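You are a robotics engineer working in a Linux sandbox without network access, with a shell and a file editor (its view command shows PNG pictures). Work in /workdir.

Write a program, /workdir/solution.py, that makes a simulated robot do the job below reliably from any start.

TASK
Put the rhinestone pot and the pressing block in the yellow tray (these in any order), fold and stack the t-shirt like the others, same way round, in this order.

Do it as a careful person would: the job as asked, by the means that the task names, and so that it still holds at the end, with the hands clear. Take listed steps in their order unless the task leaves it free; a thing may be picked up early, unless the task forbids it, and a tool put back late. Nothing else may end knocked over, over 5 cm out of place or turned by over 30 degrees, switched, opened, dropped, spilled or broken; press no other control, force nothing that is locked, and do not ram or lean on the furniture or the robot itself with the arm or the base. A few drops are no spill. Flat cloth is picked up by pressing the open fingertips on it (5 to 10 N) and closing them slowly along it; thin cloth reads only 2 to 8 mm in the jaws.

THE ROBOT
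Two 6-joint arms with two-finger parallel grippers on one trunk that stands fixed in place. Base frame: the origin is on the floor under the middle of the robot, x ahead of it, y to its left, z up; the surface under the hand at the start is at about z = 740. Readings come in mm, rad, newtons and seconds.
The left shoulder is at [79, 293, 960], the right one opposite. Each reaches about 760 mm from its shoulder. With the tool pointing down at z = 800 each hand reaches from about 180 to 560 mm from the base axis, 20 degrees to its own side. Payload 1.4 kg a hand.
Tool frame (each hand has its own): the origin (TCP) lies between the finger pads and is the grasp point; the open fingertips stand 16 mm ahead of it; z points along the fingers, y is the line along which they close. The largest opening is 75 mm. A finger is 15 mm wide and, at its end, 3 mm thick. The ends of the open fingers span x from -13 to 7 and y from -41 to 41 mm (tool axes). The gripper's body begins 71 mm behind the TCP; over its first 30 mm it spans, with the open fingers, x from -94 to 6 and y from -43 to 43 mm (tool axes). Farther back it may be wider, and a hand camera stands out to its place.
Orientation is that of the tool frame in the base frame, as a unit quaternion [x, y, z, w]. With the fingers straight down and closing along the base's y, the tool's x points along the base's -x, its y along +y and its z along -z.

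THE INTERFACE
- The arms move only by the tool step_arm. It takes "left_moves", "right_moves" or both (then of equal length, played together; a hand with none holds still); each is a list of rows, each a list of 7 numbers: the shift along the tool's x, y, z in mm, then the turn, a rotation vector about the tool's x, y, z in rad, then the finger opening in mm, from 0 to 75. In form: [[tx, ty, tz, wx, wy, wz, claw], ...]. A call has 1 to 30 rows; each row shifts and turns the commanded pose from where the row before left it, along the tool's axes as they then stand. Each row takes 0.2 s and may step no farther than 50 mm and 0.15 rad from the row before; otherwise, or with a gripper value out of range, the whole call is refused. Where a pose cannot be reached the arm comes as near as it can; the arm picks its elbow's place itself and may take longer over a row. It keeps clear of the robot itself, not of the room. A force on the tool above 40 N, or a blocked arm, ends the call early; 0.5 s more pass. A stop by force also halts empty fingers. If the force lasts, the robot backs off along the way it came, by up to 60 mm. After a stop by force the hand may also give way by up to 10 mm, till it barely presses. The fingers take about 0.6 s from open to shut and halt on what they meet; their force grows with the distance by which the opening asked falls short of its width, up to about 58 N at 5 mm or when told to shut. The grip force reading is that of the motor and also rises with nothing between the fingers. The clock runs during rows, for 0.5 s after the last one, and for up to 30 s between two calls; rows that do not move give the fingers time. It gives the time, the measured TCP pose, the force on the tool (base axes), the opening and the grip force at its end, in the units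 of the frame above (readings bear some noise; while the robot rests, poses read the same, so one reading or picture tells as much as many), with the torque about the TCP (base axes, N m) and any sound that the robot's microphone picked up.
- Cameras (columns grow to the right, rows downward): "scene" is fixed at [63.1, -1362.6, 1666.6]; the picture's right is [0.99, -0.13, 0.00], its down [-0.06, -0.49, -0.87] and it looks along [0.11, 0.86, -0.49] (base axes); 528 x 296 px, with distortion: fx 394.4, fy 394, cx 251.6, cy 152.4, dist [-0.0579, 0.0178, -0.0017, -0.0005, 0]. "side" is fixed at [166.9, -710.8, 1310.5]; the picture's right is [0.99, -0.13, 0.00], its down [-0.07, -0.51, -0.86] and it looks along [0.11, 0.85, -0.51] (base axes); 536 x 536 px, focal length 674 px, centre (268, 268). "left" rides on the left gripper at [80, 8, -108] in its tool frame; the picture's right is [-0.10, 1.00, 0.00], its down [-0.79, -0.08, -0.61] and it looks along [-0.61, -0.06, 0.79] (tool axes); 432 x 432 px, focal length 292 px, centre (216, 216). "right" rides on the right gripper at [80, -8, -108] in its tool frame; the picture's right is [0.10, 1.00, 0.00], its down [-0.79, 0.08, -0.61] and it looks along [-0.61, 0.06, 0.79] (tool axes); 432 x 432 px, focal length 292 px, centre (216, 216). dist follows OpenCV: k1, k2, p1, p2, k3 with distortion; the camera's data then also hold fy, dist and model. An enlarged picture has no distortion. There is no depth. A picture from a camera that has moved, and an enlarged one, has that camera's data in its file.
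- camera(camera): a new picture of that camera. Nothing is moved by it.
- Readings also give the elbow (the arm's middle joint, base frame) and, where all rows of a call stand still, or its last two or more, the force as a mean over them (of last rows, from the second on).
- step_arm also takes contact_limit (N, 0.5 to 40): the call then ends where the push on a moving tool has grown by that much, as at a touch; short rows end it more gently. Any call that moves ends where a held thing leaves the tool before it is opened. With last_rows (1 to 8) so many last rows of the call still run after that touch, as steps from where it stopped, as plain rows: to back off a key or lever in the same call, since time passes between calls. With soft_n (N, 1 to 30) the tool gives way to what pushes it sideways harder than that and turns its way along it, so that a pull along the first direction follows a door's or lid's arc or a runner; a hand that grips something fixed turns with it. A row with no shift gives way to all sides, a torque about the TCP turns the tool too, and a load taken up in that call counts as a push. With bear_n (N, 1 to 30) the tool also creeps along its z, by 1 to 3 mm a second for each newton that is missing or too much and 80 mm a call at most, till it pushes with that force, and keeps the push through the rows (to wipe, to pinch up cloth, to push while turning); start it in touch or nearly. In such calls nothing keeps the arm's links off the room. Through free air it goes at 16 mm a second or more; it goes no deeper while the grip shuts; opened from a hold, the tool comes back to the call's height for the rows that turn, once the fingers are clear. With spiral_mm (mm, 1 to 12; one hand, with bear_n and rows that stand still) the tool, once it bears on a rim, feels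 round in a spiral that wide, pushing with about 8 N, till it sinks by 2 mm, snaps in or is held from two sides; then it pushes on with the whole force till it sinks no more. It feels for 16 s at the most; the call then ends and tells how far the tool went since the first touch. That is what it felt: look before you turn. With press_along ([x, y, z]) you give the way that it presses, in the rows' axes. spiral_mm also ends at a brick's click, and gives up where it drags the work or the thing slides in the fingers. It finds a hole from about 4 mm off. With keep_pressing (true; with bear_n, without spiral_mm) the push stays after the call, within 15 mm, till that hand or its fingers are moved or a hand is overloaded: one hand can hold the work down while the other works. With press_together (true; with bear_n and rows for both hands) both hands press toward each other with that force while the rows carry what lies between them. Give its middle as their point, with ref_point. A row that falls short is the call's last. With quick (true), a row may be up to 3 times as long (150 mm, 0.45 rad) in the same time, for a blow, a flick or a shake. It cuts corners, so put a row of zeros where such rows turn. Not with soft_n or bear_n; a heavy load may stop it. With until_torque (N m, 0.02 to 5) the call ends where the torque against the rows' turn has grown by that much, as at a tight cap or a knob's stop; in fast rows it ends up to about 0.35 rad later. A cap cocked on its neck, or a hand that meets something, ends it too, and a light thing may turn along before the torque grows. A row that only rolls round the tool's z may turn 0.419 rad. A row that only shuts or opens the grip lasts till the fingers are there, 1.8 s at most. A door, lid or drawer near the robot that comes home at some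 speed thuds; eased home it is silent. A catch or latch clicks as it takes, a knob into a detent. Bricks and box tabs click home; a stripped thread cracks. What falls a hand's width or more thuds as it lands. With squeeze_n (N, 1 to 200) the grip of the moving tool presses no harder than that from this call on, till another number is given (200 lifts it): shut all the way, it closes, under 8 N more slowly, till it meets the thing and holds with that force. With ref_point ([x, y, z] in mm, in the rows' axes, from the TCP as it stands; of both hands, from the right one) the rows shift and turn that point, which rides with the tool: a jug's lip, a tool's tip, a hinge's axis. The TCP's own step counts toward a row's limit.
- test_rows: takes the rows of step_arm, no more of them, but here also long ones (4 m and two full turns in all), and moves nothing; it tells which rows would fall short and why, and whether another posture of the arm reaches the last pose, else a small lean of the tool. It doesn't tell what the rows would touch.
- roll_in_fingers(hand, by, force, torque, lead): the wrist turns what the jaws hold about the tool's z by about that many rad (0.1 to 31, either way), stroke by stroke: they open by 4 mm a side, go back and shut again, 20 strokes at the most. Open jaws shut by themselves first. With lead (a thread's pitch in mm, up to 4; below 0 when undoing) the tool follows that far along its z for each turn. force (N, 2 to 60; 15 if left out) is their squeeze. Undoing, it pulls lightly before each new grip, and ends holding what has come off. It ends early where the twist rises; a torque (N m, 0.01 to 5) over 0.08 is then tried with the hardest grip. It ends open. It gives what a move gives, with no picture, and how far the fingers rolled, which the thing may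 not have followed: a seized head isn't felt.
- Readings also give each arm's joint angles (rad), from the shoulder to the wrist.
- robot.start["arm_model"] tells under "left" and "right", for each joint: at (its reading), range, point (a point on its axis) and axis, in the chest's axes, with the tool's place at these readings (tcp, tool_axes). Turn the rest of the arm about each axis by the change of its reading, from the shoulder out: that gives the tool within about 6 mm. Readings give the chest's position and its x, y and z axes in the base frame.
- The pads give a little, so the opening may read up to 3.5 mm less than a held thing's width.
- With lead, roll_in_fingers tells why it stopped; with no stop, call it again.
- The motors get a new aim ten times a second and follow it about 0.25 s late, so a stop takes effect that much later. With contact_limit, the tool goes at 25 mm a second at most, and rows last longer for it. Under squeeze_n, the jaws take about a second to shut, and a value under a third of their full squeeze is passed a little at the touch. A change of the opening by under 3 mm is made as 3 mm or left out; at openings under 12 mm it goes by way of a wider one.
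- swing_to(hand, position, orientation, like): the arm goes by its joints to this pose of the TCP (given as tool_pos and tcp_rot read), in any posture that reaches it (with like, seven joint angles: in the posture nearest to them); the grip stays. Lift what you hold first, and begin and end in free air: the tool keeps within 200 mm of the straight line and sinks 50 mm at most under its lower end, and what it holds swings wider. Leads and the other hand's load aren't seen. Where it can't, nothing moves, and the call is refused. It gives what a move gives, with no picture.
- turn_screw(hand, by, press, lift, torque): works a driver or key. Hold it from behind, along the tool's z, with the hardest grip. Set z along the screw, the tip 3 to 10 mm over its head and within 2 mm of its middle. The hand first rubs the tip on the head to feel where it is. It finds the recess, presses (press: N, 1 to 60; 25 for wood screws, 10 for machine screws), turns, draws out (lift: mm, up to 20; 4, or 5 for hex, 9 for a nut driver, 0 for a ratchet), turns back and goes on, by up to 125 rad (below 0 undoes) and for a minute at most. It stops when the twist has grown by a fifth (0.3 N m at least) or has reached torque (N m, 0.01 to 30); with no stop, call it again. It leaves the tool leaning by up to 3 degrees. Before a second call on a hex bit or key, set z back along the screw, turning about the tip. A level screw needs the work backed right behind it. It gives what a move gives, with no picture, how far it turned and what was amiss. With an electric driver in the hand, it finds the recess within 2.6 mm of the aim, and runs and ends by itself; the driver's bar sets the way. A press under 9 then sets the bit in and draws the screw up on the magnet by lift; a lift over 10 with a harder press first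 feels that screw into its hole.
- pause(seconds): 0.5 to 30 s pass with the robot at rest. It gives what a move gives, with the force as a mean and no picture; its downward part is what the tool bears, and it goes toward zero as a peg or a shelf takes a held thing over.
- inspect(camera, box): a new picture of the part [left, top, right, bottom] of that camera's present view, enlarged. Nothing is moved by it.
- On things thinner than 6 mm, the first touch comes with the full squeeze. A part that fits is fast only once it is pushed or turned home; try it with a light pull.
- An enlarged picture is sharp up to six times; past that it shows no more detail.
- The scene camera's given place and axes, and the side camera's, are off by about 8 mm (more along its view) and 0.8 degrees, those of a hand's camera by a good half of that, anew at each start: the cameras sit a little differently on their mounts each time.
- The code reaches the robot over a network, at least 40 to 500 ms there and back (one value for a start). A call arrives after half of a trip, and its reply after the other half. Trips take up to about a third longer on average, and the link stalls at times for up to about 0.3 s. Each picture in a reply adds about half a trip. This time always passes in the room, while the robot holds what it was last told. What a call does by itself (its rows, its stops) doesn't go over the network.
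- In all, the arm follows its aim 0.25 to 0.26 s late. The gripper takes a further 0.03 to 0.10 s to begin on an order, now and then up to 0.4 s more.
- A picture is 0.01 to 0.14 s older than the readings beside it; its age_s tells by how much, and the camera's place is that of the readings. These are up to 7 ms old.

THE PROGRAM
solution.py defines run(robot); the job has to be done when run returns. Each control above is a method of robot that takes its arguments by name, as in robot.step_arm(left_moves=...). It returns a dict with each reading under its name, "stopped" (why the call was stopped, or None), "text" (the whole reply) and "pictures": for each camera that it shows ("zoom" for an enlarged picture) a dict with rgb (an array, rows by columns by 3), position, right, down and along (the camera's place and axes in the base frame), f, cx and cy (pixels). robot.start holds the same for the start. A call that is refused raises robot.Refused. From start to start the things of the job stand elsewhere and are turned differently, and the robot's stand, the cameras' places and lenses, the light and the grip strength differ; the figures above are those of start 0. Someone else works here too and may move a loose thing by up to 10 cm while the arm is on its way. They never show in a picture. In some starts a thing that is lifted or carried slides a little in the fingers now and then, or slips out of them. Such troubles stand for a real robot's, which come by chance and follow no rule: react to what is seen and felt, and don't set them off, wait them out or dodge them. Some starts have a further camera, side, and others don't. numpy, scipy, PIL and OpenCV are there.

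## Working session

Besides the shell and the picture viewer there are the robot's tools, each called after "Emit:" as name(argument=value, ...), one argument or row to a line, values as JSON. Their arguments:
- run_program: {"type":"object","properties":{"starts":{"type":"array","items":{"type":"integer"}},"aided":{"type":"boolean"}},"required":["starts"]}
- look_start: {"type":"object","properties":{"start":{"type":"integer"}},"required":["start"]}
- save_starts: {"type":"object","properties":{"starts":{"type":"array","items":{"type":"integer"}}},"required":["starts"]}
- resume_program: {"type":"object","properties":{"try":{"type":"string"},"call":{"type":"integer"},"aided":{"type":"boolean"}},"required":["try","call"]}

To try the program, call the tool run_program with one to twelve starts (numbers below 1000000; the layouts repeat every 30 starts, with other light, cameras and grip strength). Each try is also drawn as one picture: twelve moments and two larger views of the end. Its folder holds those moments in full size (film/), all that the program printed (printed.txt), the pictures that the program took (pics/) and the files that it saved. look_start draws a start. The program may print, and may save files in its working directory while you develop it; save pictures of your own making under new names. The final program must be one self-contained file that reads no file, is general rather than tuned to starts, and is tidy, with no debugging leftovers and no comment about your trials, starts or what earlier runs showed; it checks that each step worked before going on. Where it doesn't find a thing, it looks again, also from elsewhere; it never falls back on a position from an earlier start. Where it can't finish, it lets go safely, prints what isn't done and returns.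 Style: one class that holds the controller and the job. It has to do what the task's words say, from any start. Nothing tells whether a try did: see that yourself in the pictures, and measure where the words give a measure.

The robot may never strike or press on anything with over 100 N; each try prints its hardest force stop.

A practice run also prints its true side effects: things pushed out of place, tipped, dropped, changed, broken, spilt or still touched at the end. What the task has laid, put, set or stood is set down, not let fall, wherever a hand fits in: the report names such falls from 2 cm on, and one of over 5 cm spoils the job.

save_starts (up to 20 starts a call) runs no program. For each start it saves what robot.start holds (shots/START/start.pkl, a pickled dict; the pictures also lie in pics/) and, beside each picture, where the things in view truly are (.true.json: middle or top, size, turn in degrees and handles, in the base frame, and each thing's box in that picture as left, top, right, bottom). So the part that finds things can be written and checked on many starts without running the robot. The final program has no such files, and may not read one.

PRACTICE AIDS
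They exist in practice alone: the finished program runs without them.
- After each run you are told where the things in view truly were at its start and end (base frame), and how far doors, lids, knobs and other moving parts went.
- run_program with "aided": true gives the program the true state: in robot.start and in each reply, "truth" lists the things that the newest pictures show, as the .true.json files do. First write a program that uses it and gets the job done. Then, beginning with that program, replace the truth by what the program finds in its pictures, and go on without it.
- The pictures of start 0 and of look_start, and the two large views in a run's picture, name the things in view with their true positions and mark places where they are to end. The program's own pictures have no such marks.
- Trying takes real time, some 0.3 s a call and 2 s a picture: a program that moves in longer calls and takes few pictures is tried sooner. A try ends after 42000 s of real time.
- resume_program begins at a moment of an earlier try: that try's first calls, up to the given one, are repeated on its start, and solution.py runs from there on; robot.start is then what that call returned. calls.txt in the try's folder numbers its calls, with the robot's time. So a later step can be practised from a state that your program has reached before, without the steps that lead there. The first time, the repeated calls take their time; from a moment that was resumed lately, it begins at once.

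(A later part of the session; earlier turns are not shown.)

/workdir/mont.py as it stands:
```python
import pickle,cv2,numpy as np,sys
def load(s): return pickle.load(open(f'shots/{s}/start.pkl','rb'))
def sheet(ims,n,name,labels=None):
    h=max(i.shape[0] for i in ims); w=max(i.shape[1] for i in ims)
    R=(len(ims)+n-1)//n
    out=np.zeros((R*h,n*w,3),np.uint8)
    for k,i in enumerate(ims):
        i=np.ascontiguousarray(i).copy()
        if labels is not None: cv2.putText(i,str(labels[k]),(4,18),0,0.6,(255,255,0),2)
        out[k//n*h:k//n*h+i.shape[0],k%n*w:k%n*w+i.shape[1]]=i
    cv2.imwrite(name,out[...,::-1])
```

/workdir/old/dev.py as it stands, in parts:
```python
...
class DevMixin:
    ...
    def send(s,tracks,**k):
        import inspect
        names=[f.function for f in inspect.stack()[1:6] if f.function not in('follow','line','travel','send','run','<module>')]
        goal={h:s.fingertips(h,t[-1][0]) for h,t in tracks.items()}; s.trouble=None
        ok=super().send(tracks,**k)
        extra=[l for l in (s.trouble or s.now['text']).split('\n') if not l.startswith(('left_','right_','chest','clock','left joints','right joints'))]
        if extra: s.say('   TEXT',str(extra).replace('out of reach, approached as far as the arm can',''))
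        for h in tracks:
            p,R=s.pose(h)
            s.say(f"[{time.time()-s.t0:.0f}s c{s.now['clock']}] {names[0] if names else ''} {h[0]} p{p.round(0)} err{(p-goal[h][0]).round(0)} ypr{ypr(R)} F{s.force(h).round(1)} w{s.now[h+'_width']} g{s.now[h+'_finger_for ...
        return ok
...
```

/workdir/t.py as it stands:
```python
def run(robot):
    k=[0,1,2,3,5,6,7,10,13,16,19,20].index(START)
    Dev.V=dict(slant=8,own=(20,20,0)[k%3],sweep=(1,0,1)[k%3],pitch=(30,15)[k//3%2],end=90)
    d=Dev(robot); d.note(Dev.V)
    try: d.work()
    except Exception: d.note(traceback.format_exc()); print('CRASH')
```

View /workdir/v.png

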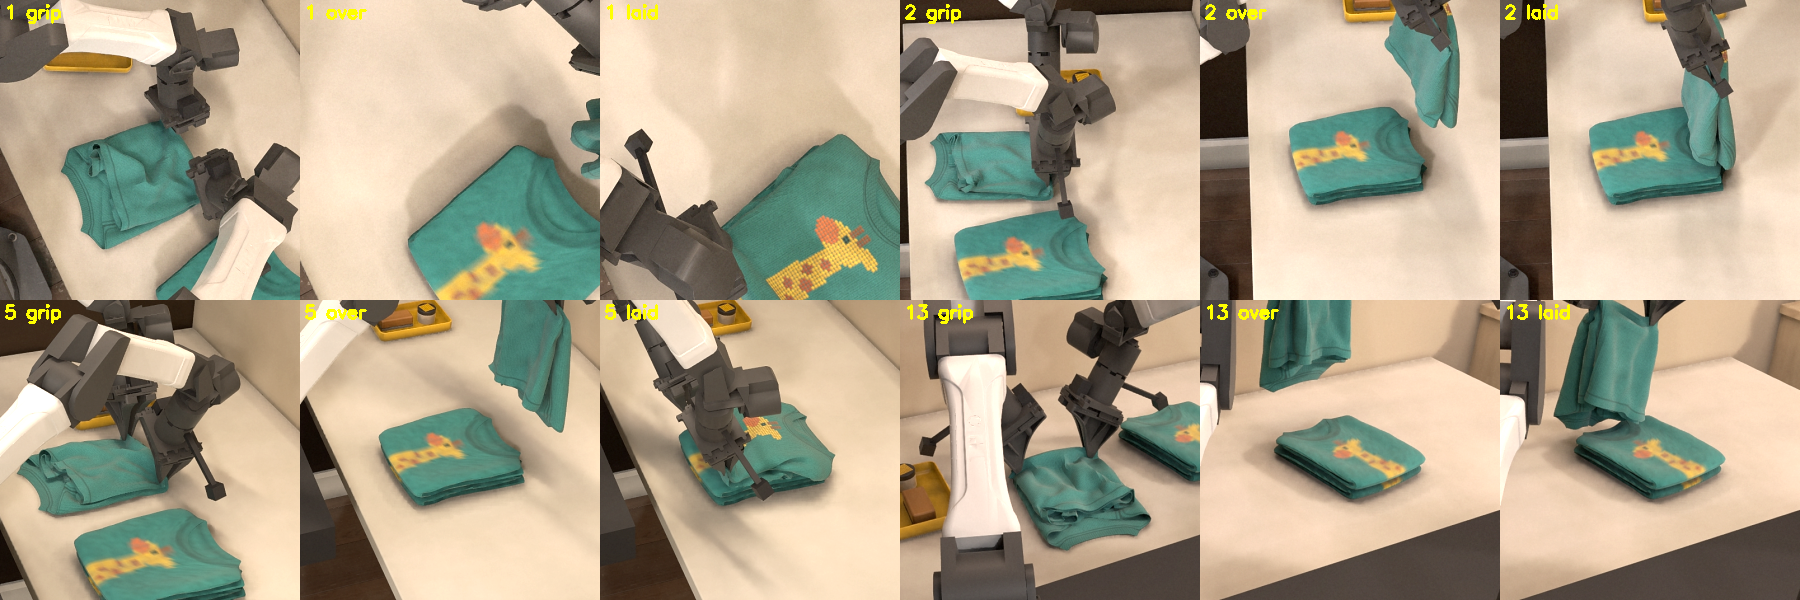

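```bash
cd /workdir && python - <<'E'
import glob,pickle,numpy as np
from mont import load
np.set_printoptions(suppress=True,linewidth=200)
print(np.array(load(0)['arm_model']['left']['range']).round(2).tolist())
for s in (0,1,2,3,5,6,7,10,13,16,19,20):
    L=open(f'runs/017_start{s}/log.txt').read().split('\n')
    T=[l.split('neck')[1].split('top')[0].strip().replace('.0','')+l.split('top')[1][:4] for l in L if 'TRUTH [' in l][:4]
    print(s,*T,[l.strip()[6:].replace('.0','') for l in L if l.startswith('   strip')],[l.strip()[5:].split(']')[0] for l in L if l.startswith('   left')])
E
grep -B2 -A1 -E "TROUBLE.*(force on|blocked|left the tool|other arm|posture)" runs/017_start{0,7,19,20,3,10,16}/log.txt | sed -E 's/runs.017_start//; s/.log.txt//; s/\[[0-9]+s c[0-9.]+\] //; s/out of reach, approached as far as the arm can//g;s/the commanded pose.*//' | tr -s ' ' | cut -c1-135 | grep -v '^--' | head -48
```

```text
[[-2.58, 3.02], [-1.54, 2.06], [0.0, 0.0], [0.03, 3.05], [-1.54, 1.54], [0.03, 3.11], [-2.06, 2.06]]
0 [646, -170, 742] 748 [634, -6, 742] 770 [624, -25, 742] 765 [533, -40, 741] 790 ['[ 1.9283e+02 -1.4860e+01 -4000e-02] 432 [[83, 85], [-83, -86]]'] ['[71. 79.']
1 [696, -70, 742] 748 [673, -19, 742] 762 [661, -41, 742] 772 [611, -39, 742] 793 ['[ 2.3067e+02 -1.4510e+01 -5000e-02] 429 [[89, 89], [-91, -87]]'] ['[74. 92.']
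2 [746, -120, 742] 748 [724, -4, 742] 774 [720, -11, 742] 770 [608, -15, 742] 790 ['[ 2.8396e+02  1.2110e+01 -2000e-02] 427 [[83, 90], [-86, -87]]'] ['[67. 94.']
3 [646, -20, 742] 748 [634, 2, 742] 786 [634, 1, 742] 778 [621, -15, 742] 781 ['[1.9553e+02 5.5800e+00 7000e-02] 426 [[96, 101], [-99, -98]]'] ['[108. 119.']
5 [696, -120, 742] 748 [674, -21, 742] 779 [664, -53, 742] 777 [600, -48, 742] 797 ['[ 2.3985e+02 -7.3800e+00 -9000e-02] 433 [[89, 82], [-89, -82]]'] ['[78. 76.']
6 [746, -70, 742] 748 [730, 1, 742] 771 [725, -18, 742] 768 ['[ 3.1028e+02 -8.7300e+00 -2000e-02] 418 [[80, 89], [-82, -87]]'] ['[61. 81.']
7 [746, -170, 742] 748 [721, -11, 742] 764 [719, -3, 742] 774 [582, -33, 742] 798 ['[ 3004e+02 -1.4480e+01 -1000e-02] 421 [[83, 92], [-83, -92]]'] ['[69. 80.']
10 [646, -120, 742] 748 [632, -5, 742] 778 [623, -30, 742] 773 [523, -19, 742] 790 ['[ 2332e+02 -5.6600e+00 -5000e-02] 431 [[89, 83], [-89, -83]]'] ['[81. 76.']
13 [696, -70, 742] 748 [679, -12, 742] 764 [671, -39, 742] 765 [608, -34, 742] 791 ['[ 2.4043e+02 -1.4690e+01 -4000e-02] 426 [[87, 85], [-89, -83]]'] ['[58. 90.']
16 [746, -70, 742] 748 [734, -9, 742] 766 [726, -33, 742] 767 [580, -39, 742] 782 ['[ 3.1855e+02 -4000e-02 -1.1000e-01] 420 [[83, 88], [-85, -86]]'] ['[58. 80.']
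19 [646, -70, 742] 748 [631, -12, 742] 775 [623, -34, 742] 775 [536, -15, 741] 786 ['[ 1.9177e+02 -1.5120e+01 -1000e-02] 425 [[91, 83], [-89, -85]]'] ['[79. 84.']
20 [646, -170, 742] 748 [634, 1, 742] 775 [616, -46, 742] 788 [509, -43, 742] 794 ['[1991  28.26  -0.22] 422 [[79, 95], [-79, -95]]'] ['[66. 79.']
0-shove r p[ 339 -136 744] err[0 5 2] ypr[ 84 -2 -22] F[-1.5 4.9 8.2] w74.8 g0.1
0-shove r p[ 338 -138 744] err[ 2 25 2] ypr[ 84 -2 -17] F[-0.1 6.6 8.2] w75.0 g0.1
0: TROUBLE ['stops so far: 1, the hardest at 40 N', 'stopped in row 7 (right hand): the force on the tool passed its limit at 40 N (the
0-shove r p[ 343 -188 747] err[ -1 321 5] ypr[ 89 5 -14] F[-0.3 0.5 -0.9] w75.0 g0.1
7-shove r p[ 378 -143 745] err[-3 3 3] ypr[ 95 2 -22] F[0.7 5.2 9.1] w74.9 g0.1
7-shove r p[ 379 -146 746] err[-3 22 4] ypr[ 94 2 -18] F[-1 8.2 7.4] w74.9 g0.1
7: TROUBLE ['stops so far: 1, the hardest at 40 N', 'stopped in row 15 (right hand): the force on the tool passed its limit at 40 N (th
7-shove r p[ 398 -307 745] err[-29 190 3] ypr[104 7 -17] F[ 0.7 -0.3 -0.3] w74.9 g0.0
19-shove r p[ 439 -107 747] err[1 6 5] ypr[ 95 2 -21] F[1.3 4.8 6.7] w75.0 g0.2
19-shove r p[ 439 -110 748] err[-0 24 6] ypr[ 95 3 -18] F[0.1 6.6 6.9] w75.0 g0.1
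19: TROUBLE ['stops so far: 1, the hardest at 40 N', 'stopped in row 15 (right hand): the force on the tool passed its limit at 40 N (t
19-shove r p[ 459 -265 747] err[ 1 93 5] ypr[101 6 -17] F[0.8 0.2 0.1] w75.0 g0.1
20-turn_over l p[254 -28 751] err[ -9 23 -11] ypr[ 16 -10 -23] F[ 2.1 4.2 -1.2] w30.2 g0.0
20-turn_over r p[494 20 766] err[ -4 -36 4] ypr[ 1 22 -9] F[-2 -9 1.9] w29.9 g0.1
20: TROUBLE ['left hand : row 2 (row 2: the arm would meet the other arm; short by 20.0 mm and 0.017 rad)']
20-turn_over l p[259 -18 778] err[ -8 14 -68] ypr[ 14 -6 -22] F[ 0.9 -1.2 0 ] w30.2 g0.1
20-shove r p[ 332 -145 745] err[-2 6 3] ypr[ 81 -4 -22] F[-0.1 4.5 7.9] w74.9 g0.2
20-shove r p[ 331 -147 745] err[ 1 26 3] ypr[ 80 -3 -17] F[-0.6 7 7.8] w74.9 g0.0
20: TROUBLE ['stops so far: 1, the hardest at 40 N', 'stopped in row 6 (right hand): the force on the tool passed its limit at 40 N (th
20-shove r p[ 336 -177 748] err[ 33 289 6] ypr[ 84 3 -12] F[0.4 0.6 0.2] w74.9 g0.1
20-shove r p[ 527 -449 747] err[ 6 -1 5] ypr[17 -2 -1] F[-2.5 -0.2 3 ] w74.9 g0.0
20-shove r p[ 523 -452 747] err[22 2 5] ypr[17 -3 -2] F[ 3.6 -0.2 5.4] w74.5 g0.1
20: TROUBLE ['stops so far: 2, the hardest at 40 N', 'stopped in row 6 (right hand): the force on the tool passed its limit at 40 N (th
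20-shove r p[ 489 -454 751] err[60 6 9] ypr[ 22 -11 -8] F[-1 -0.5 -0.3] w74.9 g0.0
3-turn_over r p[249 127 759] err[-6 -8 -4] ypr[ 2 -8 1] F[1.4 2.5 0 ] w3.0 g58.4
3-turn_over l p[521 220 797] err[ 4 -2 -2] ypr[ 1 28 -1] F[ 1.7 -0.5 0.5] w1.8 g16.2
3: TROUBLE ['left hand : row 6 (row 6: the arm would meet the other arm; short by 14.0 mm and 0.105 rad)', 'right hand : row 6 (row 6: 
3-turn_over r p[252 84 777] err[-7 32 24] ypr[-1 -2 19] F[ 0.2 0.1 -0.1] w3.0 g58.1
3-turn_over l p[524 54 761] err[ 6 3 -1] ypr[ 6 26 23] F[-2.9 1.2 0.5] w29.7 g0.0
3-turn_over l p[507 37 837] err[ 8 1 -9] ypr[ 6 26 23] F[-1 1.1 -0.7] w29.7 g0.1
3: TROUBLE ["left hand : row 1 (row 1: the arm can't take that pose from this posture; short by 9.0 mm and 0.017 rad)"]
3-park l p[505 39 864] err[ 5 3 -36] ypr[ 7 26 23] F[-1 0.4 0.5] w29.7 g0.1
3-turn_over l p[261 -42 761] err[-2 -0 -1] ypr[ 6 -10 -34] F[ 0.9 -0.1 -1.1] w30.3 g0.1
3-turn_over r p[514 75 781] err[ 8 14 19] ypr[-5 30 -5] F[-0.6 -0.1 0 ] w29.7 g0.1
3: TROUBLE ["right hand : row 1 (row 1: the arm can't take that pose from this posture; short by 14.0 mm and 0.052 rad)"]
3-turn_over l p[257 -30 759] err[ -3 -16 -3] ypr[ 6 -10 -33] F[-0.3 0.1 0 ] w30.3 g0.0
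```

```bash
cd /workdir && cat > c4.py <<'E'
import glob,pickle,sys,numpy as np
np.set_printoptions(suppress=True)
run=int(sys.argv[1])
for d in sorted(glob.glob(f'runs/{run:03d}_*'),key=lambda d:int(d.split('start')[1])):
    fs=sorted(glob.glob(d+'/t*_scan.png'))[1:] or glob.glob(d+'/t*_one.png')+glob.glob(d+'/t*_two.png'); out=d.split('start')[1]
    t0=[t for f in sorted(glob.glob(d+'/v*.pkl'))[:2] for t in pickle.load(open(f,'rb'))['truth'] if t['name']=='teal t-shirt'][0]
    for f in fs:
        i=int(f.split('/t')[1].split('_')[0]); t=[t for t in pickle.load(open(glob.glob(f'{d}/v{i-1:02d}*')[0],'rb'))['truth'] if t['name']=='teal t-shirt'][0]
        c=np.array(t['own_corners']); n=np.array(t['neck'])
        out+=f" | dx neck {n[0]-t0['neck'][0]:.0f} hem {c[0,0]-t0['own_corners'][0][0]:.0f},{c[1,0]-t0['own_corners'][0][0]:.0f} y neck {n[1]:.0f} hem {c[0,1]-n[1]:.0f},{c[1,1]-n[1]:.0f} slv {c[2,1]-n[1]:.0f},{c[3,1]-n[1]:.0f}"
    print(out)
E
python c4.py 11; echo; python c4.py 17; for s in 1 5 7 16; do awk '/MARK halved/{p=1} p' runs/017_start$s/log.txt | grep -E "match pile|shove r" | sed -E 's/^\[[0-9]+s c[0-9.]+\] //' | tr -s ' ' | awk 'NR==1||NR==5||NR==6||NR==9||NR>=13' | grep -v -E " 8[0-9][0-9]\] " | cut -c1-100 | head -10; done | head -34
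```

```text
0 | dx neck -16 hem -16,1 y neck -26 hem -158,20 slv -9,-251 | dx neck -21 hem 0,-1 y neck -56 hem -46,34 slv 7,34
1 | dx neck -15 hem -12,-7 y neck -22 hem -169,27 slv -26,-253 | dx neck -16 hem 22,-2 y neck -39 hem -161,33 slv -19,34
3 | dx neck -9 hem -5,2 y neck 1 hem -173,27 slv -21,-254 | dx neck -13 hem -5,0 y neck -22 hem -33,50 slv -16,20
4 | dx neck -9 hem -1,1 y neck 2 hem -181,23 slv -26,-255 | dx neck -16 hem 8,-5 y neck -21 hem -65,43 slv -23,13
6 | dx neck -11 hem -7,-5 y neck -30 hem -171,39 slv -50,-254 | dx neck -14 hem -9,-7 y neck -58 hem -30,57 slv -45,30
7 | dx neck -16 hem -14,-8 y neck -24 hem -162,35 slv 1,-253 | dx neck -23 hem -14,-14 y neck -52 hem -29,54 slv 6,37
10 | dx neck -15 hem -18,-5 y neck -28 hem -152,35 slv -49,-250 | dx neck -15 hem 23,-5 y neck -45 hem -135,41 slv -31,13
13 | dx neck -15 hem -11,-8 y neck -25 hem -170,31 slv -18,-255 | dx neck -22 hem -12,-10 y neck -60 hem -35,61 slv -13,34
16 | dx neck -21 hem -4,-3 y neck -1 hem -179,4 slv -33,-253 | dx neck -27 hem -10,-11 y neck -40 hem -52,44 slv -22,26
19 | dx neck -11 hem -7,-4 y neck -22 hem -174,24 slv -36,-255 | dx neck -21 hem 2,-5 y neck -64 hem -111,75 slv -5,33
25 | dx neck -16 hem -15,-4 y neck -18 hem -161,21 slv -22,-252 | dx neck -15 hem -15,1 y neck -56 hem -17,56 slv -4,37
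26 | dx neck -9 hem -1,-1 y neck 6 hem -181,22 slv -27,-256 | dx neck -16 hem -9,-1 y neck -18 hem -53,47 slv -20,41

0 | dx neck -12 hem -5,2 y neck -6 hem -173,-8 slv -37,-254 | dx neck -22 hem -3,-3 y neck -25 hem 7,26 slv -25,61
1 | dx neck -23 hem -28,-7 y neck -19 hem -146,37 slv -38,-249 | dx neck -35 hem -35,-15 y neck -41 hem -6,48 slv -22,56
2 | dx neck -22 hem -5,-7 y neck -4 hem -187,-11 slv -29,-255 | dx neck -26 hem -21,-10 y neck -11 hem -8,38 slv -13,77
3 | dx neck -12 hem -6,1 y neck 2 hem -178,51 slv 82,-255 | dx neck -12 hem -6,3 y neck 1 hem -177,48 slv 27,-253 | dx neck -25 hem -10,-1 y neck -15 hem -33,62 slv 33,70
5 | dx neck -22 hem -27,-8 y neck -21 hem -137,35 slv -57,-248 | dx neck -32 hem -31,-18 y neck -53 hem 12,58 slv -48,79
6 | dx neck -16 hem 4,-2 y neck 1 hem -184,-26 slv -53,-253 | dx neck -21 hem -10,-2 y neck -18 hem -13,20 slv -31,54
7 | dx neck -25 hem -10,-12 y neck -11 hem -171,-8 slv -63,-249 | dx neck -27 hem -11,-12 y neck -3 hem -30,0 slv -68,17
10 | dx neck -14 hem -10,-3 y neck -5 hem -167,20 slv -57,-253 | dx neck -23 hem -2,-10 y neck -30 hem -21,40 slv -36,65
13 | dx neck -17 hem -7,-2 y neck -12 hem -171,-10 slv -59,-253 | dx neck -25 hem -18,-13 y neck -39 hem -7,43 slv -45,75
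16 | dx neck -12 hem -4,3 y neck -9 hem -165,-14 slv -67,-250 | dx neck -20 hem -12,0 y neck -33 hem 12,43 slv -55,61
19 | dx neck -15 hem -15,-2 y neck -12 hem -161,21 slv -52,-251 | dx neck -23 hem -4,-4 y neck -34 hem -8,37 slv -38,47
20 | dx neck -12 hem 4,-1 y neck 1 hem -192,-19 slv -41,-256 | dx neck -30 hem -8,-7 y neck -46 hem 61,91 slv -15,19
 match pile [ 460. -465.] -15.0 0.7
shove r p[ 446 -588 744] err[ -9 -20 2] ypr[-107 1 2] F[-0.6 -5.5 5.1] w74.9 g0.1
shove r p[ 524 -321 745] err[ 6 -5 3] ypr[-84 1 4] F[ 0.8 -0.6 0.2] w74.7 g0.1
 match pile [ 485. -225.] 10.0 0.7
shove r p[ 491 -102 745] err[-6 15 3] ypr[100 4 -20] F[1.1 4.9 3.2] w75.0 g0.1
shove r p[ 528 -367 744] err[ 2 10 2] ypr[ 72 -7 -20] F[3.9 2.8 4.4] w75.0 g0.1
shove r p[ 541 -346 756] err[5 1 4] ypr[ 71 -6 -21] F[-3.2 -0.7 0.1] w75.0 g0.0
 match pile [ 480. -450.] -20.0 0.51
 match pile [ 495. -460.] 60.0 0.44
 match pile [ 445. -490.] -5.0 0.69
shove r p[ 441 -617 746] err[ -1 -25 4] ypr[-94 2 1] F[ 1.3 -6.3 3.1] w74.9 g0.4
shove r p[ 465 -340 743] err[ 6 -19 1] ypr[-88 1 2] F[ 2.2 -3.7 3.7] w74.9 g0.1
 match pile [ 440. -240.] 0.0 0.67
shove r p[ 446 -112 747] err[ 0 24 5] ypr[ 94 3 -19] F[-0.3 6.8 6 ] w74.6 g0.2
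shove r p[ 463 -381 747] err[5 6 5] ypr[ 86 0 -20] F[0 0.8 1 ] w74.6 g0.2
shove r p[ 465 -354 759] err[5 1 7] ypr[ 87 -1 -21] F[-1.7 -0.1 0.1] w74.6 g0.1
 match pile [ 455. -480.] -10.0 0.54
 match pile [ 480. -490.] 60.0 0.36
 match pile [ 480. -585.] 20.0 0.67
shove r p[ 512 -704 754] err[ 12 -17 12] ypr[-66 13 -24] F[ 2.2 -4.2 3.4] w74.9 g0.1
shove r p[ 418 -381 745] err[ 13 -24 3] ypr[-88 3 0] F[ 1.1 -6.4 5.4] w74.9 g0.0
 match pile [ 410. -270.] 5.0 0.68
shove r p[ 379 -146 746] err[-3 22 4] ypr[ 94 2 -18] F[-1 8.2 7.4] w74.9 g0.1
shove r p[ 398 -307 745] err[-29 190 3] ypr[104 7 -17] F[ 0.7 -0.3 -0.3] w74.9 g0.0
shove r p[ 416 -463 751] err[ 1 4 -1] ypr[103 6 -23] F[-1.2 2.2 0.7] w74.9 g0.2
 match pile [ 485. -555.] 10.0 0.45
 match pile [ 500. -555.] -60.0 0.34
 match pile [ 525. -480.] -10.0 0.66
shove r p[ 525 -598 748] err[ 3 -16 6] ypr[-94 0 -16] F[ 1.6 -2.8 6.1] w74.5 g0.1
shove r p[ 549 -338 742] err[ 6 -26 -0] ypr[-79 0 1] F[ 3.7 -3.7 4.3] w74.5 g0.0
 match pile [ 510. -240.] 10.0 0.65
shove r p[ 507 -114 745] err[-4 20 3] ypr[104 6 -19] F[0.6 7.6 7.4] w74.5 g0.0
shove r p[ 559 -380 744] err[1 1 2] ypr[ 81 -3 -21] F[-1.3 1.3 2 ] w74.5 g0.0
shove r p[ 571 -350 759] err[ 7 -0 7] ypr[ 81 -2 -22] F[-2.6 0.2 0.5] w74.5 g0.0
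```

```bash
cd /workdir && ls && wc -l job.py dev.py t.py && sed -n 1,420p job.py
```

```text
a1.py
a2.py
a3.py
a4.py
a5.py
b1.py
c1.py
c2.py
c3.py
c4.py
cal.pkl
cal.py
cal2.py
chk.py
col.pkl
core.py
core_v1.py
dev.py
dry.py
fitcol.py
fitcol2.py
job.py
kin.py
kp.py
lay.py
lib.py
m0.png
m15.png
mont.py
o1.py
o2.py
o3.py
off.py
old
pics
piles.pkl
queue.txt
runs
sh.py
shots
show.py
solution.py
st.py
start0
t.py
t_fold1.py
t_full11.py
tips.py
tops.py
v.png
vis.py
 1021 job.py
   67 dev.py
    6 t.py
 1094 total
"""Puts the rhinestone pot and the pressing block in the tray, then folds the t-shirt and stacks it.

Both sides of the shirt are folded in and the hem is laid over the collar. The packet is spun round on
the table, hung from its fold and laid on the pile, which brings the collar to the top. That takes both
hands, so the pile is slid to where both reach and slid back afterwards.

Lengths are in mm. A pose on the table is (x, y, angle); a shirt's angle points toward its collar.
"""
from contextlib import suppress

import cv2
import numpy as np
from numpy import radians as rad
from scipy.optimize import least_squares
from scipy.spatial import cKDTree
from scipy.spatial.transform import Rotation

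HANDS = ("left", "right")
SIDE = {"left": 1, "right": -1}
OTHER = {"left": "right", "right": "left"}
JOINTS = [0, 1, 3, 4, 5, 6]
UP = np.array([0.0, 0.0, 1.0])
TABLE = 740.0
PILE_TOP = TABLE + 42
TIP = np.array([-3.0, 0.0, 16.0])
LAG = np.array([0.004, 0.014, 0.014, 0.010, 0.012, 0.011])
STIFFNESS = np.array([80.0, 80.0, 80.0, 10.0, 10.0, 10.0])
FINGERTIPS = np.array([[4.5, -39.3, 16.0], [4.5, 39.3, 16.0]])
# Spheres that cover an arm: link (upper arm, forearm, wrist, tool), centre and radius; the last two are the fingers.
HULL = np.array([(0, 200, 0, 0, 45), (0, 275, 0, 0, 65), (1, 58, -45, 0, 65), (1, 145, -25, 0, 38), (1, 200, -11, 0, 40),
                 (1, 245, 0, 0, 51), (2, 31, 3, 0, 45), (2, 95, -22, 0, 38), (3, -45, 0, -154, 35), (3, -45, 0, -110, 33),
                 (3, -80, -42, -64, 18), (3, -80, 42, -64, 18), (3, -8, -50, -66, 18), (3, -8, 50, -66, 18),
                 (3, 20, 0, -118, 14), (3, 55, 0, -118, 14), (3, 90, 0, -118, 20), (3, -30, 0, -35, 24), (3, -3, 0, 0, 20)])


def mirrored(half):
    return np.vstack([half, np.array(half)[::-1] * [1, -1]]).astype(float)


def oblong(length, width):
    return mirrored([(-length / 2, width / 2), (length / 2, width / 2)])


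SHIRT = mirrored([(0, 167), (262, 167), (247, 206), (337, 262), (347, 257), (382, 198), (409, 142), (440, 66),
                  (452, 54), (441, 35), (436, 15)])
FOLDED = mirrored([(-112, 84), (-40, 91), (95, 92), (103, 66), (113, 54), (103, 35), (98, 15)])
LID = 21 * np.c_[np.cos(rad(np.arange(0, 360, 15))), np.sin(rad(np.arange(0, 360, 15)))]
# What is looked for: its colour, its outline and holes from above, between which heights, and the angles to try.
LOOKS = dict(shirt=("teal", [SHIRT], (3, 3), np.arange(-30, 31, 5)),
             pile=("teal", [FOLDED], (10, 32), np.arange(-60, 61, 5)),
             tray=("yellow", [oblong(170, 110)], (4, 24), np.arange(-90, 90, 3)),
             pot=("dark", [LID, oblong(28, 28)], (31, 33), np.arange(0, 90, 10)),
             block=("brown", [oblong(75, 36)], (9, 26), np.arange(-90, 90, 5)))
# What goes in the tray: half length and half width, and its place along the tray.
LOOSE = dict(pot=(np.array([21.0, 21.0]), 46), block=(np.array([37.5, 18.0]), -28))
TRAY = np.array([85.0, 55.0])
# How far from the shirt's middle the side folds run, at the hem and at the shoulder.
CREASE = np.array([91.0, 86.0])


def rot(vector):
    return cv2.Rodrigues(np.asarray(vector, float))[0]


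def rotvec(matrix):
    return Rotation.from_matrix(matrix).as_rotvec()


def norm(vector):
    return float(np.linalg.norm(vector))


def heading(angle):
    return np.array([np.cos(angle), np.sin(angle), 0.0])


def bearing(vector):
    return float(np.arctan2(vector[1], vector[0]))


def wrap(angle, period=2 * np.pi):
    return (angle + period / 2) % period - period / 2


def tool(yaw=0.0, tilt=0.0, roll=0.0):
    """Fingers down and rolled, then leant by tilt so that they point toward the bearing yaw."""
    return rot(yaw * UP) @ rot([0, -tilt, 0]) @ rot(roll * UP) @ np.diag([-1.0, 1.0, -1.0])


def blend(a, b, share):
    return a @ rot(rotvec(a.T @ b) * share)


def placed(points, pose):
    """Plane points given in the frame pose = (x, y, angle), in the base frame."""
    return np.asarray(points, float) @ rot(pose[2] * UP)[:2, :2].T + pose[:2]


def local(points, pose):
    return (np.asarray(points, float)[..., :2] - pose[:2]) @ rot(pose[2] * UP)[:2, :2]


def block_gap(block, points):
    """Distances of points from a block (pose, half sizes, top), and the ways in which they grow."""
    pose, half, top = block
    flat = local(points, pose)
    beyond = np.c_[np.abs(flat) - half, points[:, 2] - top]
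    away = np.where(beyond.max(1, keepdims=True) > 0, np.maximum(beyond, 0), beyond == beyond.max(1, keepdims=True))
    away /= np.linalg.norm(away, axis=1)[:, None]
    return (away * beyond).sum(1), (away * np.c_[np.sign(flat), np.ones(len(flat))]) @ rot(pose[2] * UP).T


def outline_points(polygon):
    """Points a millimetre apart along a clockwise polygon, with their outward normals."""
    points, normals = [], []
    for a, b in zip(polygon, np.roll(polygon, -1, 0)):
        n = int(norm(b - a)) + 1
        points.append(a + (b - a) * ((np.arange(n) + 0.5) / n)[:, None])
        normals.append(np.tile([a[1] - b[1], b[0] - a[0]], (n, 1)) / norm(b - a))
    return np.vstack(points), np.vstack(normals)


def align(edge, polygon, pose, limit=np.inf):
    """The pose at which the polygon, as far to the left as limit, best fits edge points with their normals."""
    points, normals = outline_points(polygon)
    points, normals = points[points[:, 1] < limit], normals[points[:, 1] < limit]
    tree = cKDTree(np.c_[points, 30 * normals])
    for gate in (45, 35, 25, 18, 14, 12):
        distance, index = tree.query(np.c_[local(edge, pose), 30 * local(edge[:, 2:], pose * [0, 0, 1])])
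        seen, index = edge[distance < gate], index[distance < gate]
        if len(seen) < 60:
            raise RuntimeError("the cloth does not lie where it should")
        pose = least_squares(lambda x: ((local(seen, x) - points[index]) * normals[index]).sum(1), pose,
                             loss="cauchy", f_scale=gate / 6, x_scale=[1, 1, 0.005]).x
    return pose


def border(edge, pose, axis, sign, near, span, gate=45):
    """Where the side that faces one way of an axis of pose lies at both ends of a span (at near, if unseen)."""
    points, normals = local(edge, pose), local(edge[:, 2:], pose * [0, 0, 1])
    share = (points[:, 1 - axis] - span[0]) / (span[1] - span[0])
    use = (sign * normals[:, axis] > 0.7) & (share > 0) & (share < 1) & (np.abs(points[:, axis] - near) < gate)
    if use.sum() < 20:
        return np.full(2, float(near))
    share, value = share[use], points[use, axis]
    return least_squares(lambda x: np.r_[x[0] * (1 - share) + x[1] * share - value, 0.3 * (x[1] - x[0])],
                         [np.median(value)] * 2, loss="soft_l1", f_scale=3).x


def fit_folded(edge, pose, length):
    """For folded cloth whose lower edge has its middle about at pose: that pose, the cloth's length,
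    and where its left and right sides lie at both ends."""
    edge = edge[(np.abs(local(edge, pose) - [length / 2, 0]) < [length / 2 + 60, 135]).all(1)]
    if len(edge) < 200:
        raise RuntimeError("the t-shirt does not lie where it should")
    turn = np.angle(np.sum(((edge[:, 2] + 1j * edge[:, 3]) * np.exp(-1j * pose[2])) ** 4)) / 4
    pose = np.r_[placed([length / 2, 0], pose) - length / 2 * heading(pose[2] + turn)[:2], pose[2] + turn]
    for gate in (60, 35, 35):
        sides = np.array([border(edge, pose, 1, side, 90 * side, (10, length - 20), gate) for side in (1, -1)])
        lower = border(edge, pose, 0, -1, 0, (-70, 70), gate)
        turn = (np.diff(sides.mean(0)) * length - np.diff(lower) * 140)[0] / (length ** 2 + 140 ** 2)
        pose = np.r_[placed([lower.mean(), sides.mean() - turn * length / 2], pose), pose[2] + turn]
    return pose, float(np.percentile(local(edge, pose)[:, 0], 96)), sides


def project(view, points):
    q = (points - view["position"]) @ view["axes"]
    depth = np.where(q[..., 2:] > 1, q[..., 2:], np.nan)
    return view["centre"] + view["f"] * q[..., :2] / depth


def ground(view, pixels, z):
    rays = np.c_[(pixels - view["centre"]) / view["f"], np.ones(len(pixels))] @ view["axes"].T
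    return view["position"] + rays * ((z - view["position"][2]) / np.minimum(rays[:, 2], -1e-3))[:, None]


def tealness(rgb):
    return (rgb[..., 1] - rgb[..., 0]) / (rgb[..., 1] + rgb[..., 0] + 12)


class Job:
    def __init__(self, robot):
        self.robot = robot
        self.now = robot.start
        self.model, self.error, self.aim, self.joints, self.drag, self.width = ({} for _ in range(6))
        self.hidden, self.seen, self.shirt = {}, {}, None
        self.blocks = dict(stand=(np.zeros(3), (158, 450), 880), table=(np.zeros(3), (2000, 2000), TABLE))
        for hand in HANDS:
            self.load_model(hand, robot.start["arm_model"][hand])
            self.blocks[hand] = np.r_[self.model[hand]["points"][0, :2], 0], (58, 50), 970
            self.error[hand] = np.zeros(12)
            self.width[hand] = min(75.0, self.now[hand + "_width"])
            self.resync(hand)

    # ---- kinematics

    def load_model(self, hand, model):
        chest = np.array(self.now["chest position"])
        axes = np.array(model["axis"])[JOINTS]
        limits = np.array(model["range"])[JOINTS] + [0.05, -0.05]
        limits[2, 0] = 0.4
        self.model[hand] = dict(
            at=np.array(model["at"])[JOINTS], limits=limits, points=np.array(model["point"])[JOINTS] + chest,
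            axes=axes / np.linalg.norm(axes, axis=1)[:, None], tcp=np.array(model["tcp"]) + chest,
            tool=Rotation.from_matrix(np.array(model["tool_axes"]).T).as_matrix())

    def forward(self, hand, q):
        """TCP, tool axes, joint places and joint axes at the angles q."""
        m = self.model[hand]
        turn, shift, points, axes = np.eye(3), np.zeros(3), [], []
        for point, axis, angle in zip(m["points"], m["axes"], q - m["at"]):
            points.append(turn @ point + shift)
            axes.append(turn @ axis)
            turn = turn @ rot(axis * angle)
            shift = points[-1] - turn @ point
        return turn @ m["tcp"] + shift, turn @ m["tool"], np.array(points), np.array(axes)

    def fingertips(self, hand, q):
        """Where the middle between the fingertips truly is at the readings q, and the tool's axes."""
        p, axes = self.forward(hand, q + self.error[hand][:6])[:2]
        return p + axes @ TIP, axes

    def read_joints(self, hand):
        return np.array(self.now[hand + "_joint angles"])[JOINTS]

    def pose(self, hand):
        return self.fingertips(hand, self.read_joints(hand))

    def goal(self, hand):
        return self.fingertips(hand, self.joints[hand])

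    def arrange(self, wishes, seeds=None, firm=1.0, turning=25.0, level=0.0):
        """Joints that put the fingertips at the wished places, clear of everything, with the tool
        turned as nearly as wished; and by how many mm that fails."""
        q = {**self.joints, **(seeds or {})}
        link, radius = HULL[:, 0].astype(int), HULL[:, 4]
        moved = np.arange(6) <= np.array([1, 2, 3, 5])[link][:, None]
        low, high = np.vstack([self.model[hand]["limits"] for hand in HANDS]).T
        free = np.repeat([hand in wishes for hand in HANDS], 6)
        x = np.clip(np.r_[q["left"], q["right"]], low, high)
        for _ in range(80):
            rows, wants, centres, rates, fault = [], [], [], [], 0.0
            for n, hand in enumerate(HANDS):
                p, axes, points, spins = self.forward(hand, x[6 * n:6 * n + 6] + self.error[hand][:6])
                own = np.eye(12)[6 * n:6 * n + 6]
                along = points[2:5] - points[1:4]
                along /= np.linalg.norm(along, axis=1)[:, None]
                frames = np.r_[np.stack([along, np.cross(spins[1:4], along), spins[1:4]], -1), [axes]]
                centre = np.einsum("kij,kj->ki", frames[link], HULL[:, 1:4]) + np.r_[points[1:4], [p]][link]
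                rate = np.einsum("kji,jm->kim", np.cross(spins, centre[:, None] - points) * moved[..., None], own)
                centres.append(centre)
                rates.append(rate)
                if hand not in wishes:
                    continue
                tip = p + axes @ TIP
                miss = wishes[hand][0] - tip
                rows += [firm * np.cross(spins, tip - points).T @ own, turning * spins.T @ own,
                         level * np.cross(spins, axes[:, 1]).T[2:] @ own]
                wants += [firm * miss, turning * rotvec(wishes[hand][1] @ axes.T), [-level * axes[2, 1]]]
                fault = max(fault, firm * norm(miss))
                for name, block in self.blocks.items():
                    gap, away = block_gap(block, centre)
                    lack = np.where(np.arange(len(gap)) < len(gap) - 2 * (name != "stand"), radius + 12 - gap, 0)
                    rows.append(np.einsum("ki,kim->km", away, rate)[lack > 0])
                    wants.append(lack[lack > 0])
                    fault = max(fault, lack.max())
            apart = centres[0][:, None] - centres[1]
            distance = np.linalg.norm(apart, axis=-1)
            lack = radius[:, None] + radius + 22 - distance
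            i, j = np.nonzero(lack > 0)
            rows.append(np.einsum("ki,kim->km", apart[i, j] / distance[i, j, None], rates[0][i] - rates[1][j]))
            wants.append(lack[i, j])
            jac, want = np.vstack(rows), np.concatenate(wants)
            fault = max(fault, lack.max())
            slope = jac.T @ want
            jac = jac * (free & ~((x <= low) & (slope < 0)) & ~((x >= high) & (slope > 0)))
            step = np.linalg.solve(jac.T @ jac + (400 + 250 * firm * fault) * np.eye(12), jac.T @ want)
            x, before = np.clip(x + step * 0.12 / max(0.12, np.abs(step).max()), low, high), x
            if norm(x - before) < 4e-4:
                break
        return {hand: x[6 * n:6 * n + 6] for n, hand in enumerate(HANDS) if hand in wishes}, fault

    def home(self, hands):
        return {hand: self.model[hand]["at"] for hand in hands}

    # ---- moving

    def resync(self, hand):
        self.joints[hand] = self.read_joints(hand)
        self.aim[hand] = self.forward(hand, self.joints[hand])[:2]
        self.drag[hand] = np.zeros(6)

    def anchor(self, hand):
        """After a move that was cut short, make the commanded pose a known one again."""
        self.resync(hand)
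        with suppress(self.robot.Refused):
            self.now = self.robot.swing_to(hand=hand, position=list(self.now[hand + "_tool_pos"]),
                                           orientation=list(self.now[hand + "_tcp_rot"]),
                                           like=list(self.now[hand + "_joint angles"]))

    def send(self, tracks, **options):
        """Play (joints, opening, push) samples, with joint friction and give fed forward; False if stopped."""
        poses = {}
        for hand, track in tracks.items():
            poses[hand] = [(*self.aim[hand], self.width[hand])]
            for q, width, push in track:
                self.drag[hand] = np.clip(self.drag[hand] + (q - self.joints[hand]) / 0.006, -1, 1)
                self.joints[hand] = q
                p, axes, points, spins = self.forward(hand, q)
                torque = np.cross(spins, p + axes @ TIP - points) @ (-push * UP) / 1000
                aim = q + LAG * self.drag[hand] + torque / STIFFNESS
                limits = self.model[hand]["limits"] + [-0.04, 0.04]
                poses[hand].append((*self.forward(hand, np.clip(aim, *limits.T))[:2], width))
            self.aim[hand], self.width[hand] = poses[hand][-1][:2], poses[hand][-1][2]
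        rows = {hand: [] for hand in tracks}
        for i in range(len(next(iter(tracks.values())))):
            legs = {hand: (path[i], path[i + 1]) for hand, path in poses.items()}
            parts = 1 + int(max(max(norm(b[0] - a[0]) / 49, norm(rotvec(a[1].T @ b[1])) / 0.147)
                                for a, b in legs.values()))
            for hand, (a, b) in legs.items():
                turn = rotvec(a[1].T @ b[1]) / parts
                for k in range(parts):
                    shift = (a[1] @ rot(turn * k)).T @ (b[0] - a[0]) / parts
                    rows[hand].append([float(x) for x in (*shift, *turn, np.clip(b[2], 0, 75))])
        for first in range(0, len(next(iter(rows.values()))), 30):
            self.now = self.robot.step_arm(**{hand + "_moves": rows[hand][first:first + 30] for hand in rows}, **options)
            stopped = self.now["stopped"]
            if stopped or "short by" in self.now["text"]:
                self.note("TROUBLE", self.now["text"])  # dev
                for hand in rows:
                    self.anchor(hand)
                return not stopped
        return True

    def follow(self, paths, level=0.0, **options):
        """Run along (fingertip place, axes, opening, push) samples, one per row."""
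        tracks, q = {hand: [] for hand in paths}, None
        for samples in zip(*paths.values()):
            wishes = dict(zip(paths, samples))
            q, fault = self.arrange(wishes, q, level=level)
            if fault > 5: self.note("FAULT", round(fault), [w[0].round() for w in wishes.values()])  # dev
            for hand, wish in wishes.items():
                tracks[hand].append((q[hand], *wish[2:]))
        return self.send(tracks, **options)

    def line(self, targets, step=30.0, rows=1, rest=0, push=(0.0, 0.0), **options):
        """Straight lines to (fingertip place, axes, opening); None keeps a part as it is."""
        ends = {}
        for hand, target in targets.items():
            start = (*self.goal(hand), self.width[hand])
            end = [a if b is None else b for a, b in zip(start, target)]
            ends[hand] = start, end
            rows = max(rows, int(norm(end[0] - start[0]) / step) + 1, int(norm(rotvec(start[1].T @ end[1])) / 0.11) + 1)
        shares = np.r_[np.arange(1, rows + 1) / rows, np.ones(rest)]
        return self.follow({
            hand: [(a[0] + (b[0] - a[0]) * t, blend(a[1], b[1], t), a[2] + (b[2] - a[2]) * t,
                    push[0] + (push[1] - push[0]) * t) for t in shares] for hand, (a, b) in ends.items()}, **options)

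    def shift(self, hands, by, back=0.0, **options):
        """Move the hands by a vector, and back along their fingers."""
        return self.line({hand: (self.goal(hand)[0] + by - back * self.goal(hand)[1][:, 2], None, None)
                          for hand in hands}, **options)

    def jaws(self, hands, opening, **options):
        return self.line({hand: (None, None, opening) for hand in hands}, **options)

    def travel(self, targets, rest=2):
        """Move through free air by the joints, giving way where the arms would come too close."""
        wishes = {hand: (np.array(p, float), axes) for hand, (p, axes, _) in targets.items()}
        ends, fault = self.arrange(wishes, self.home(wishes))
        if fault > 5: self.note("FAULT goal", round(fault), [w[0].round() for w in wishes.values()])  # dev
        for _ in range(3):
            rows = 1 + int(max(max(np.abs(q - self.joints[hand]).max() / 0.12,
                                   norm(wishes[hand][0] - self.goal(hand)[0]) / 42) for hand, q in ends.items()))
            tracks, q = {hand: [] for hand in ends}, None
            for t in np.r_[np.arange(1, rows + 1) / rows, np.ones(rest)]:
                between = {hand: self.joints[hand] + (end - self.joints[hand]) * t for hand, end in ends.items()}
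                q, fault = self.arrange({hand: self.fingertips(hand, between[hand]) for hand in ends}, q or between, 0.15)
                if fault > 10: self.note("FAULT way", round(fault))  # dev
                for hand, (_, _, opening) in targets.items():
                    tracks[hand].append((q[hand] if t < 1 else ends[hand], opening, 0.0))
            if self.send(tracks):
                return
            self.shift(ends, 40 * UP)
        raise RuntimeError("an arm's way is blocked")

    def park(self, *hands):
        for hand in hands:
            place = np.array([260.0, 400.0 * SIDE[hand] - 50, 945.0])
            if self.goal(hand)[0][2] < 880:
                self.shift([hand], (900 - self.goal(hand)[0][2]) * UP)
            if norm(self.goal(hand)[0] - place) > 20:
                self.travel({hand: (place, tool(), 75.0)}, rest=0)

    # ---- seeing

    def look(self, hand):
        return self.view(hand, self.robot.camera(camera=hand)["pictures"][hand])

    def peek(self, hand, target, yaw=None, height=1130.0):
        """The views (one, or none if out of reach) that have the table point target ahead of the fingers."""
        self.park(OTHER[hand])
        if yaw is None:
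            yaw = bearing(target[:2] - self.model[hand]["points"][0, :2]) / 2
        for z in np.arange(height, 940, -20.0):
            for tilt in rad([0, 8, 16, 24]):
                axes = tool(yaw, tilt)
                sight = axes @ [-0.36, 0, 0.93]
                p = np.r_[target[:2], TABLE] + sight * (z - TABLE) / sight[2] - axes @ ([80, 0, -108] - TIP)
                if p[0] > 215 and self.arrange({hand: (p, axes)}, self.home([hand]), turning=200)[1] < 1:
                    self.travel({hand: (p, axes, 75.0)})
                    return [self.look(hand)]
        return []

    def view(self, hand, picture):
        """A hand camera's picture with the camera's place in the tool frame, as it is read."""
        p = np.array(self.now[hand + "_tool_pos"])
        axes = Rotation.from_quat(self.now[hand + "_tcp_rot"]).as_matrix()
        view = dict(hand=hand, q=self.read_joints(hand), f=picture["f"],
                    rgb=cv2.GaussianBlur(picture["rgb"].astype(np.float32), (0, 0), 0.8),
```

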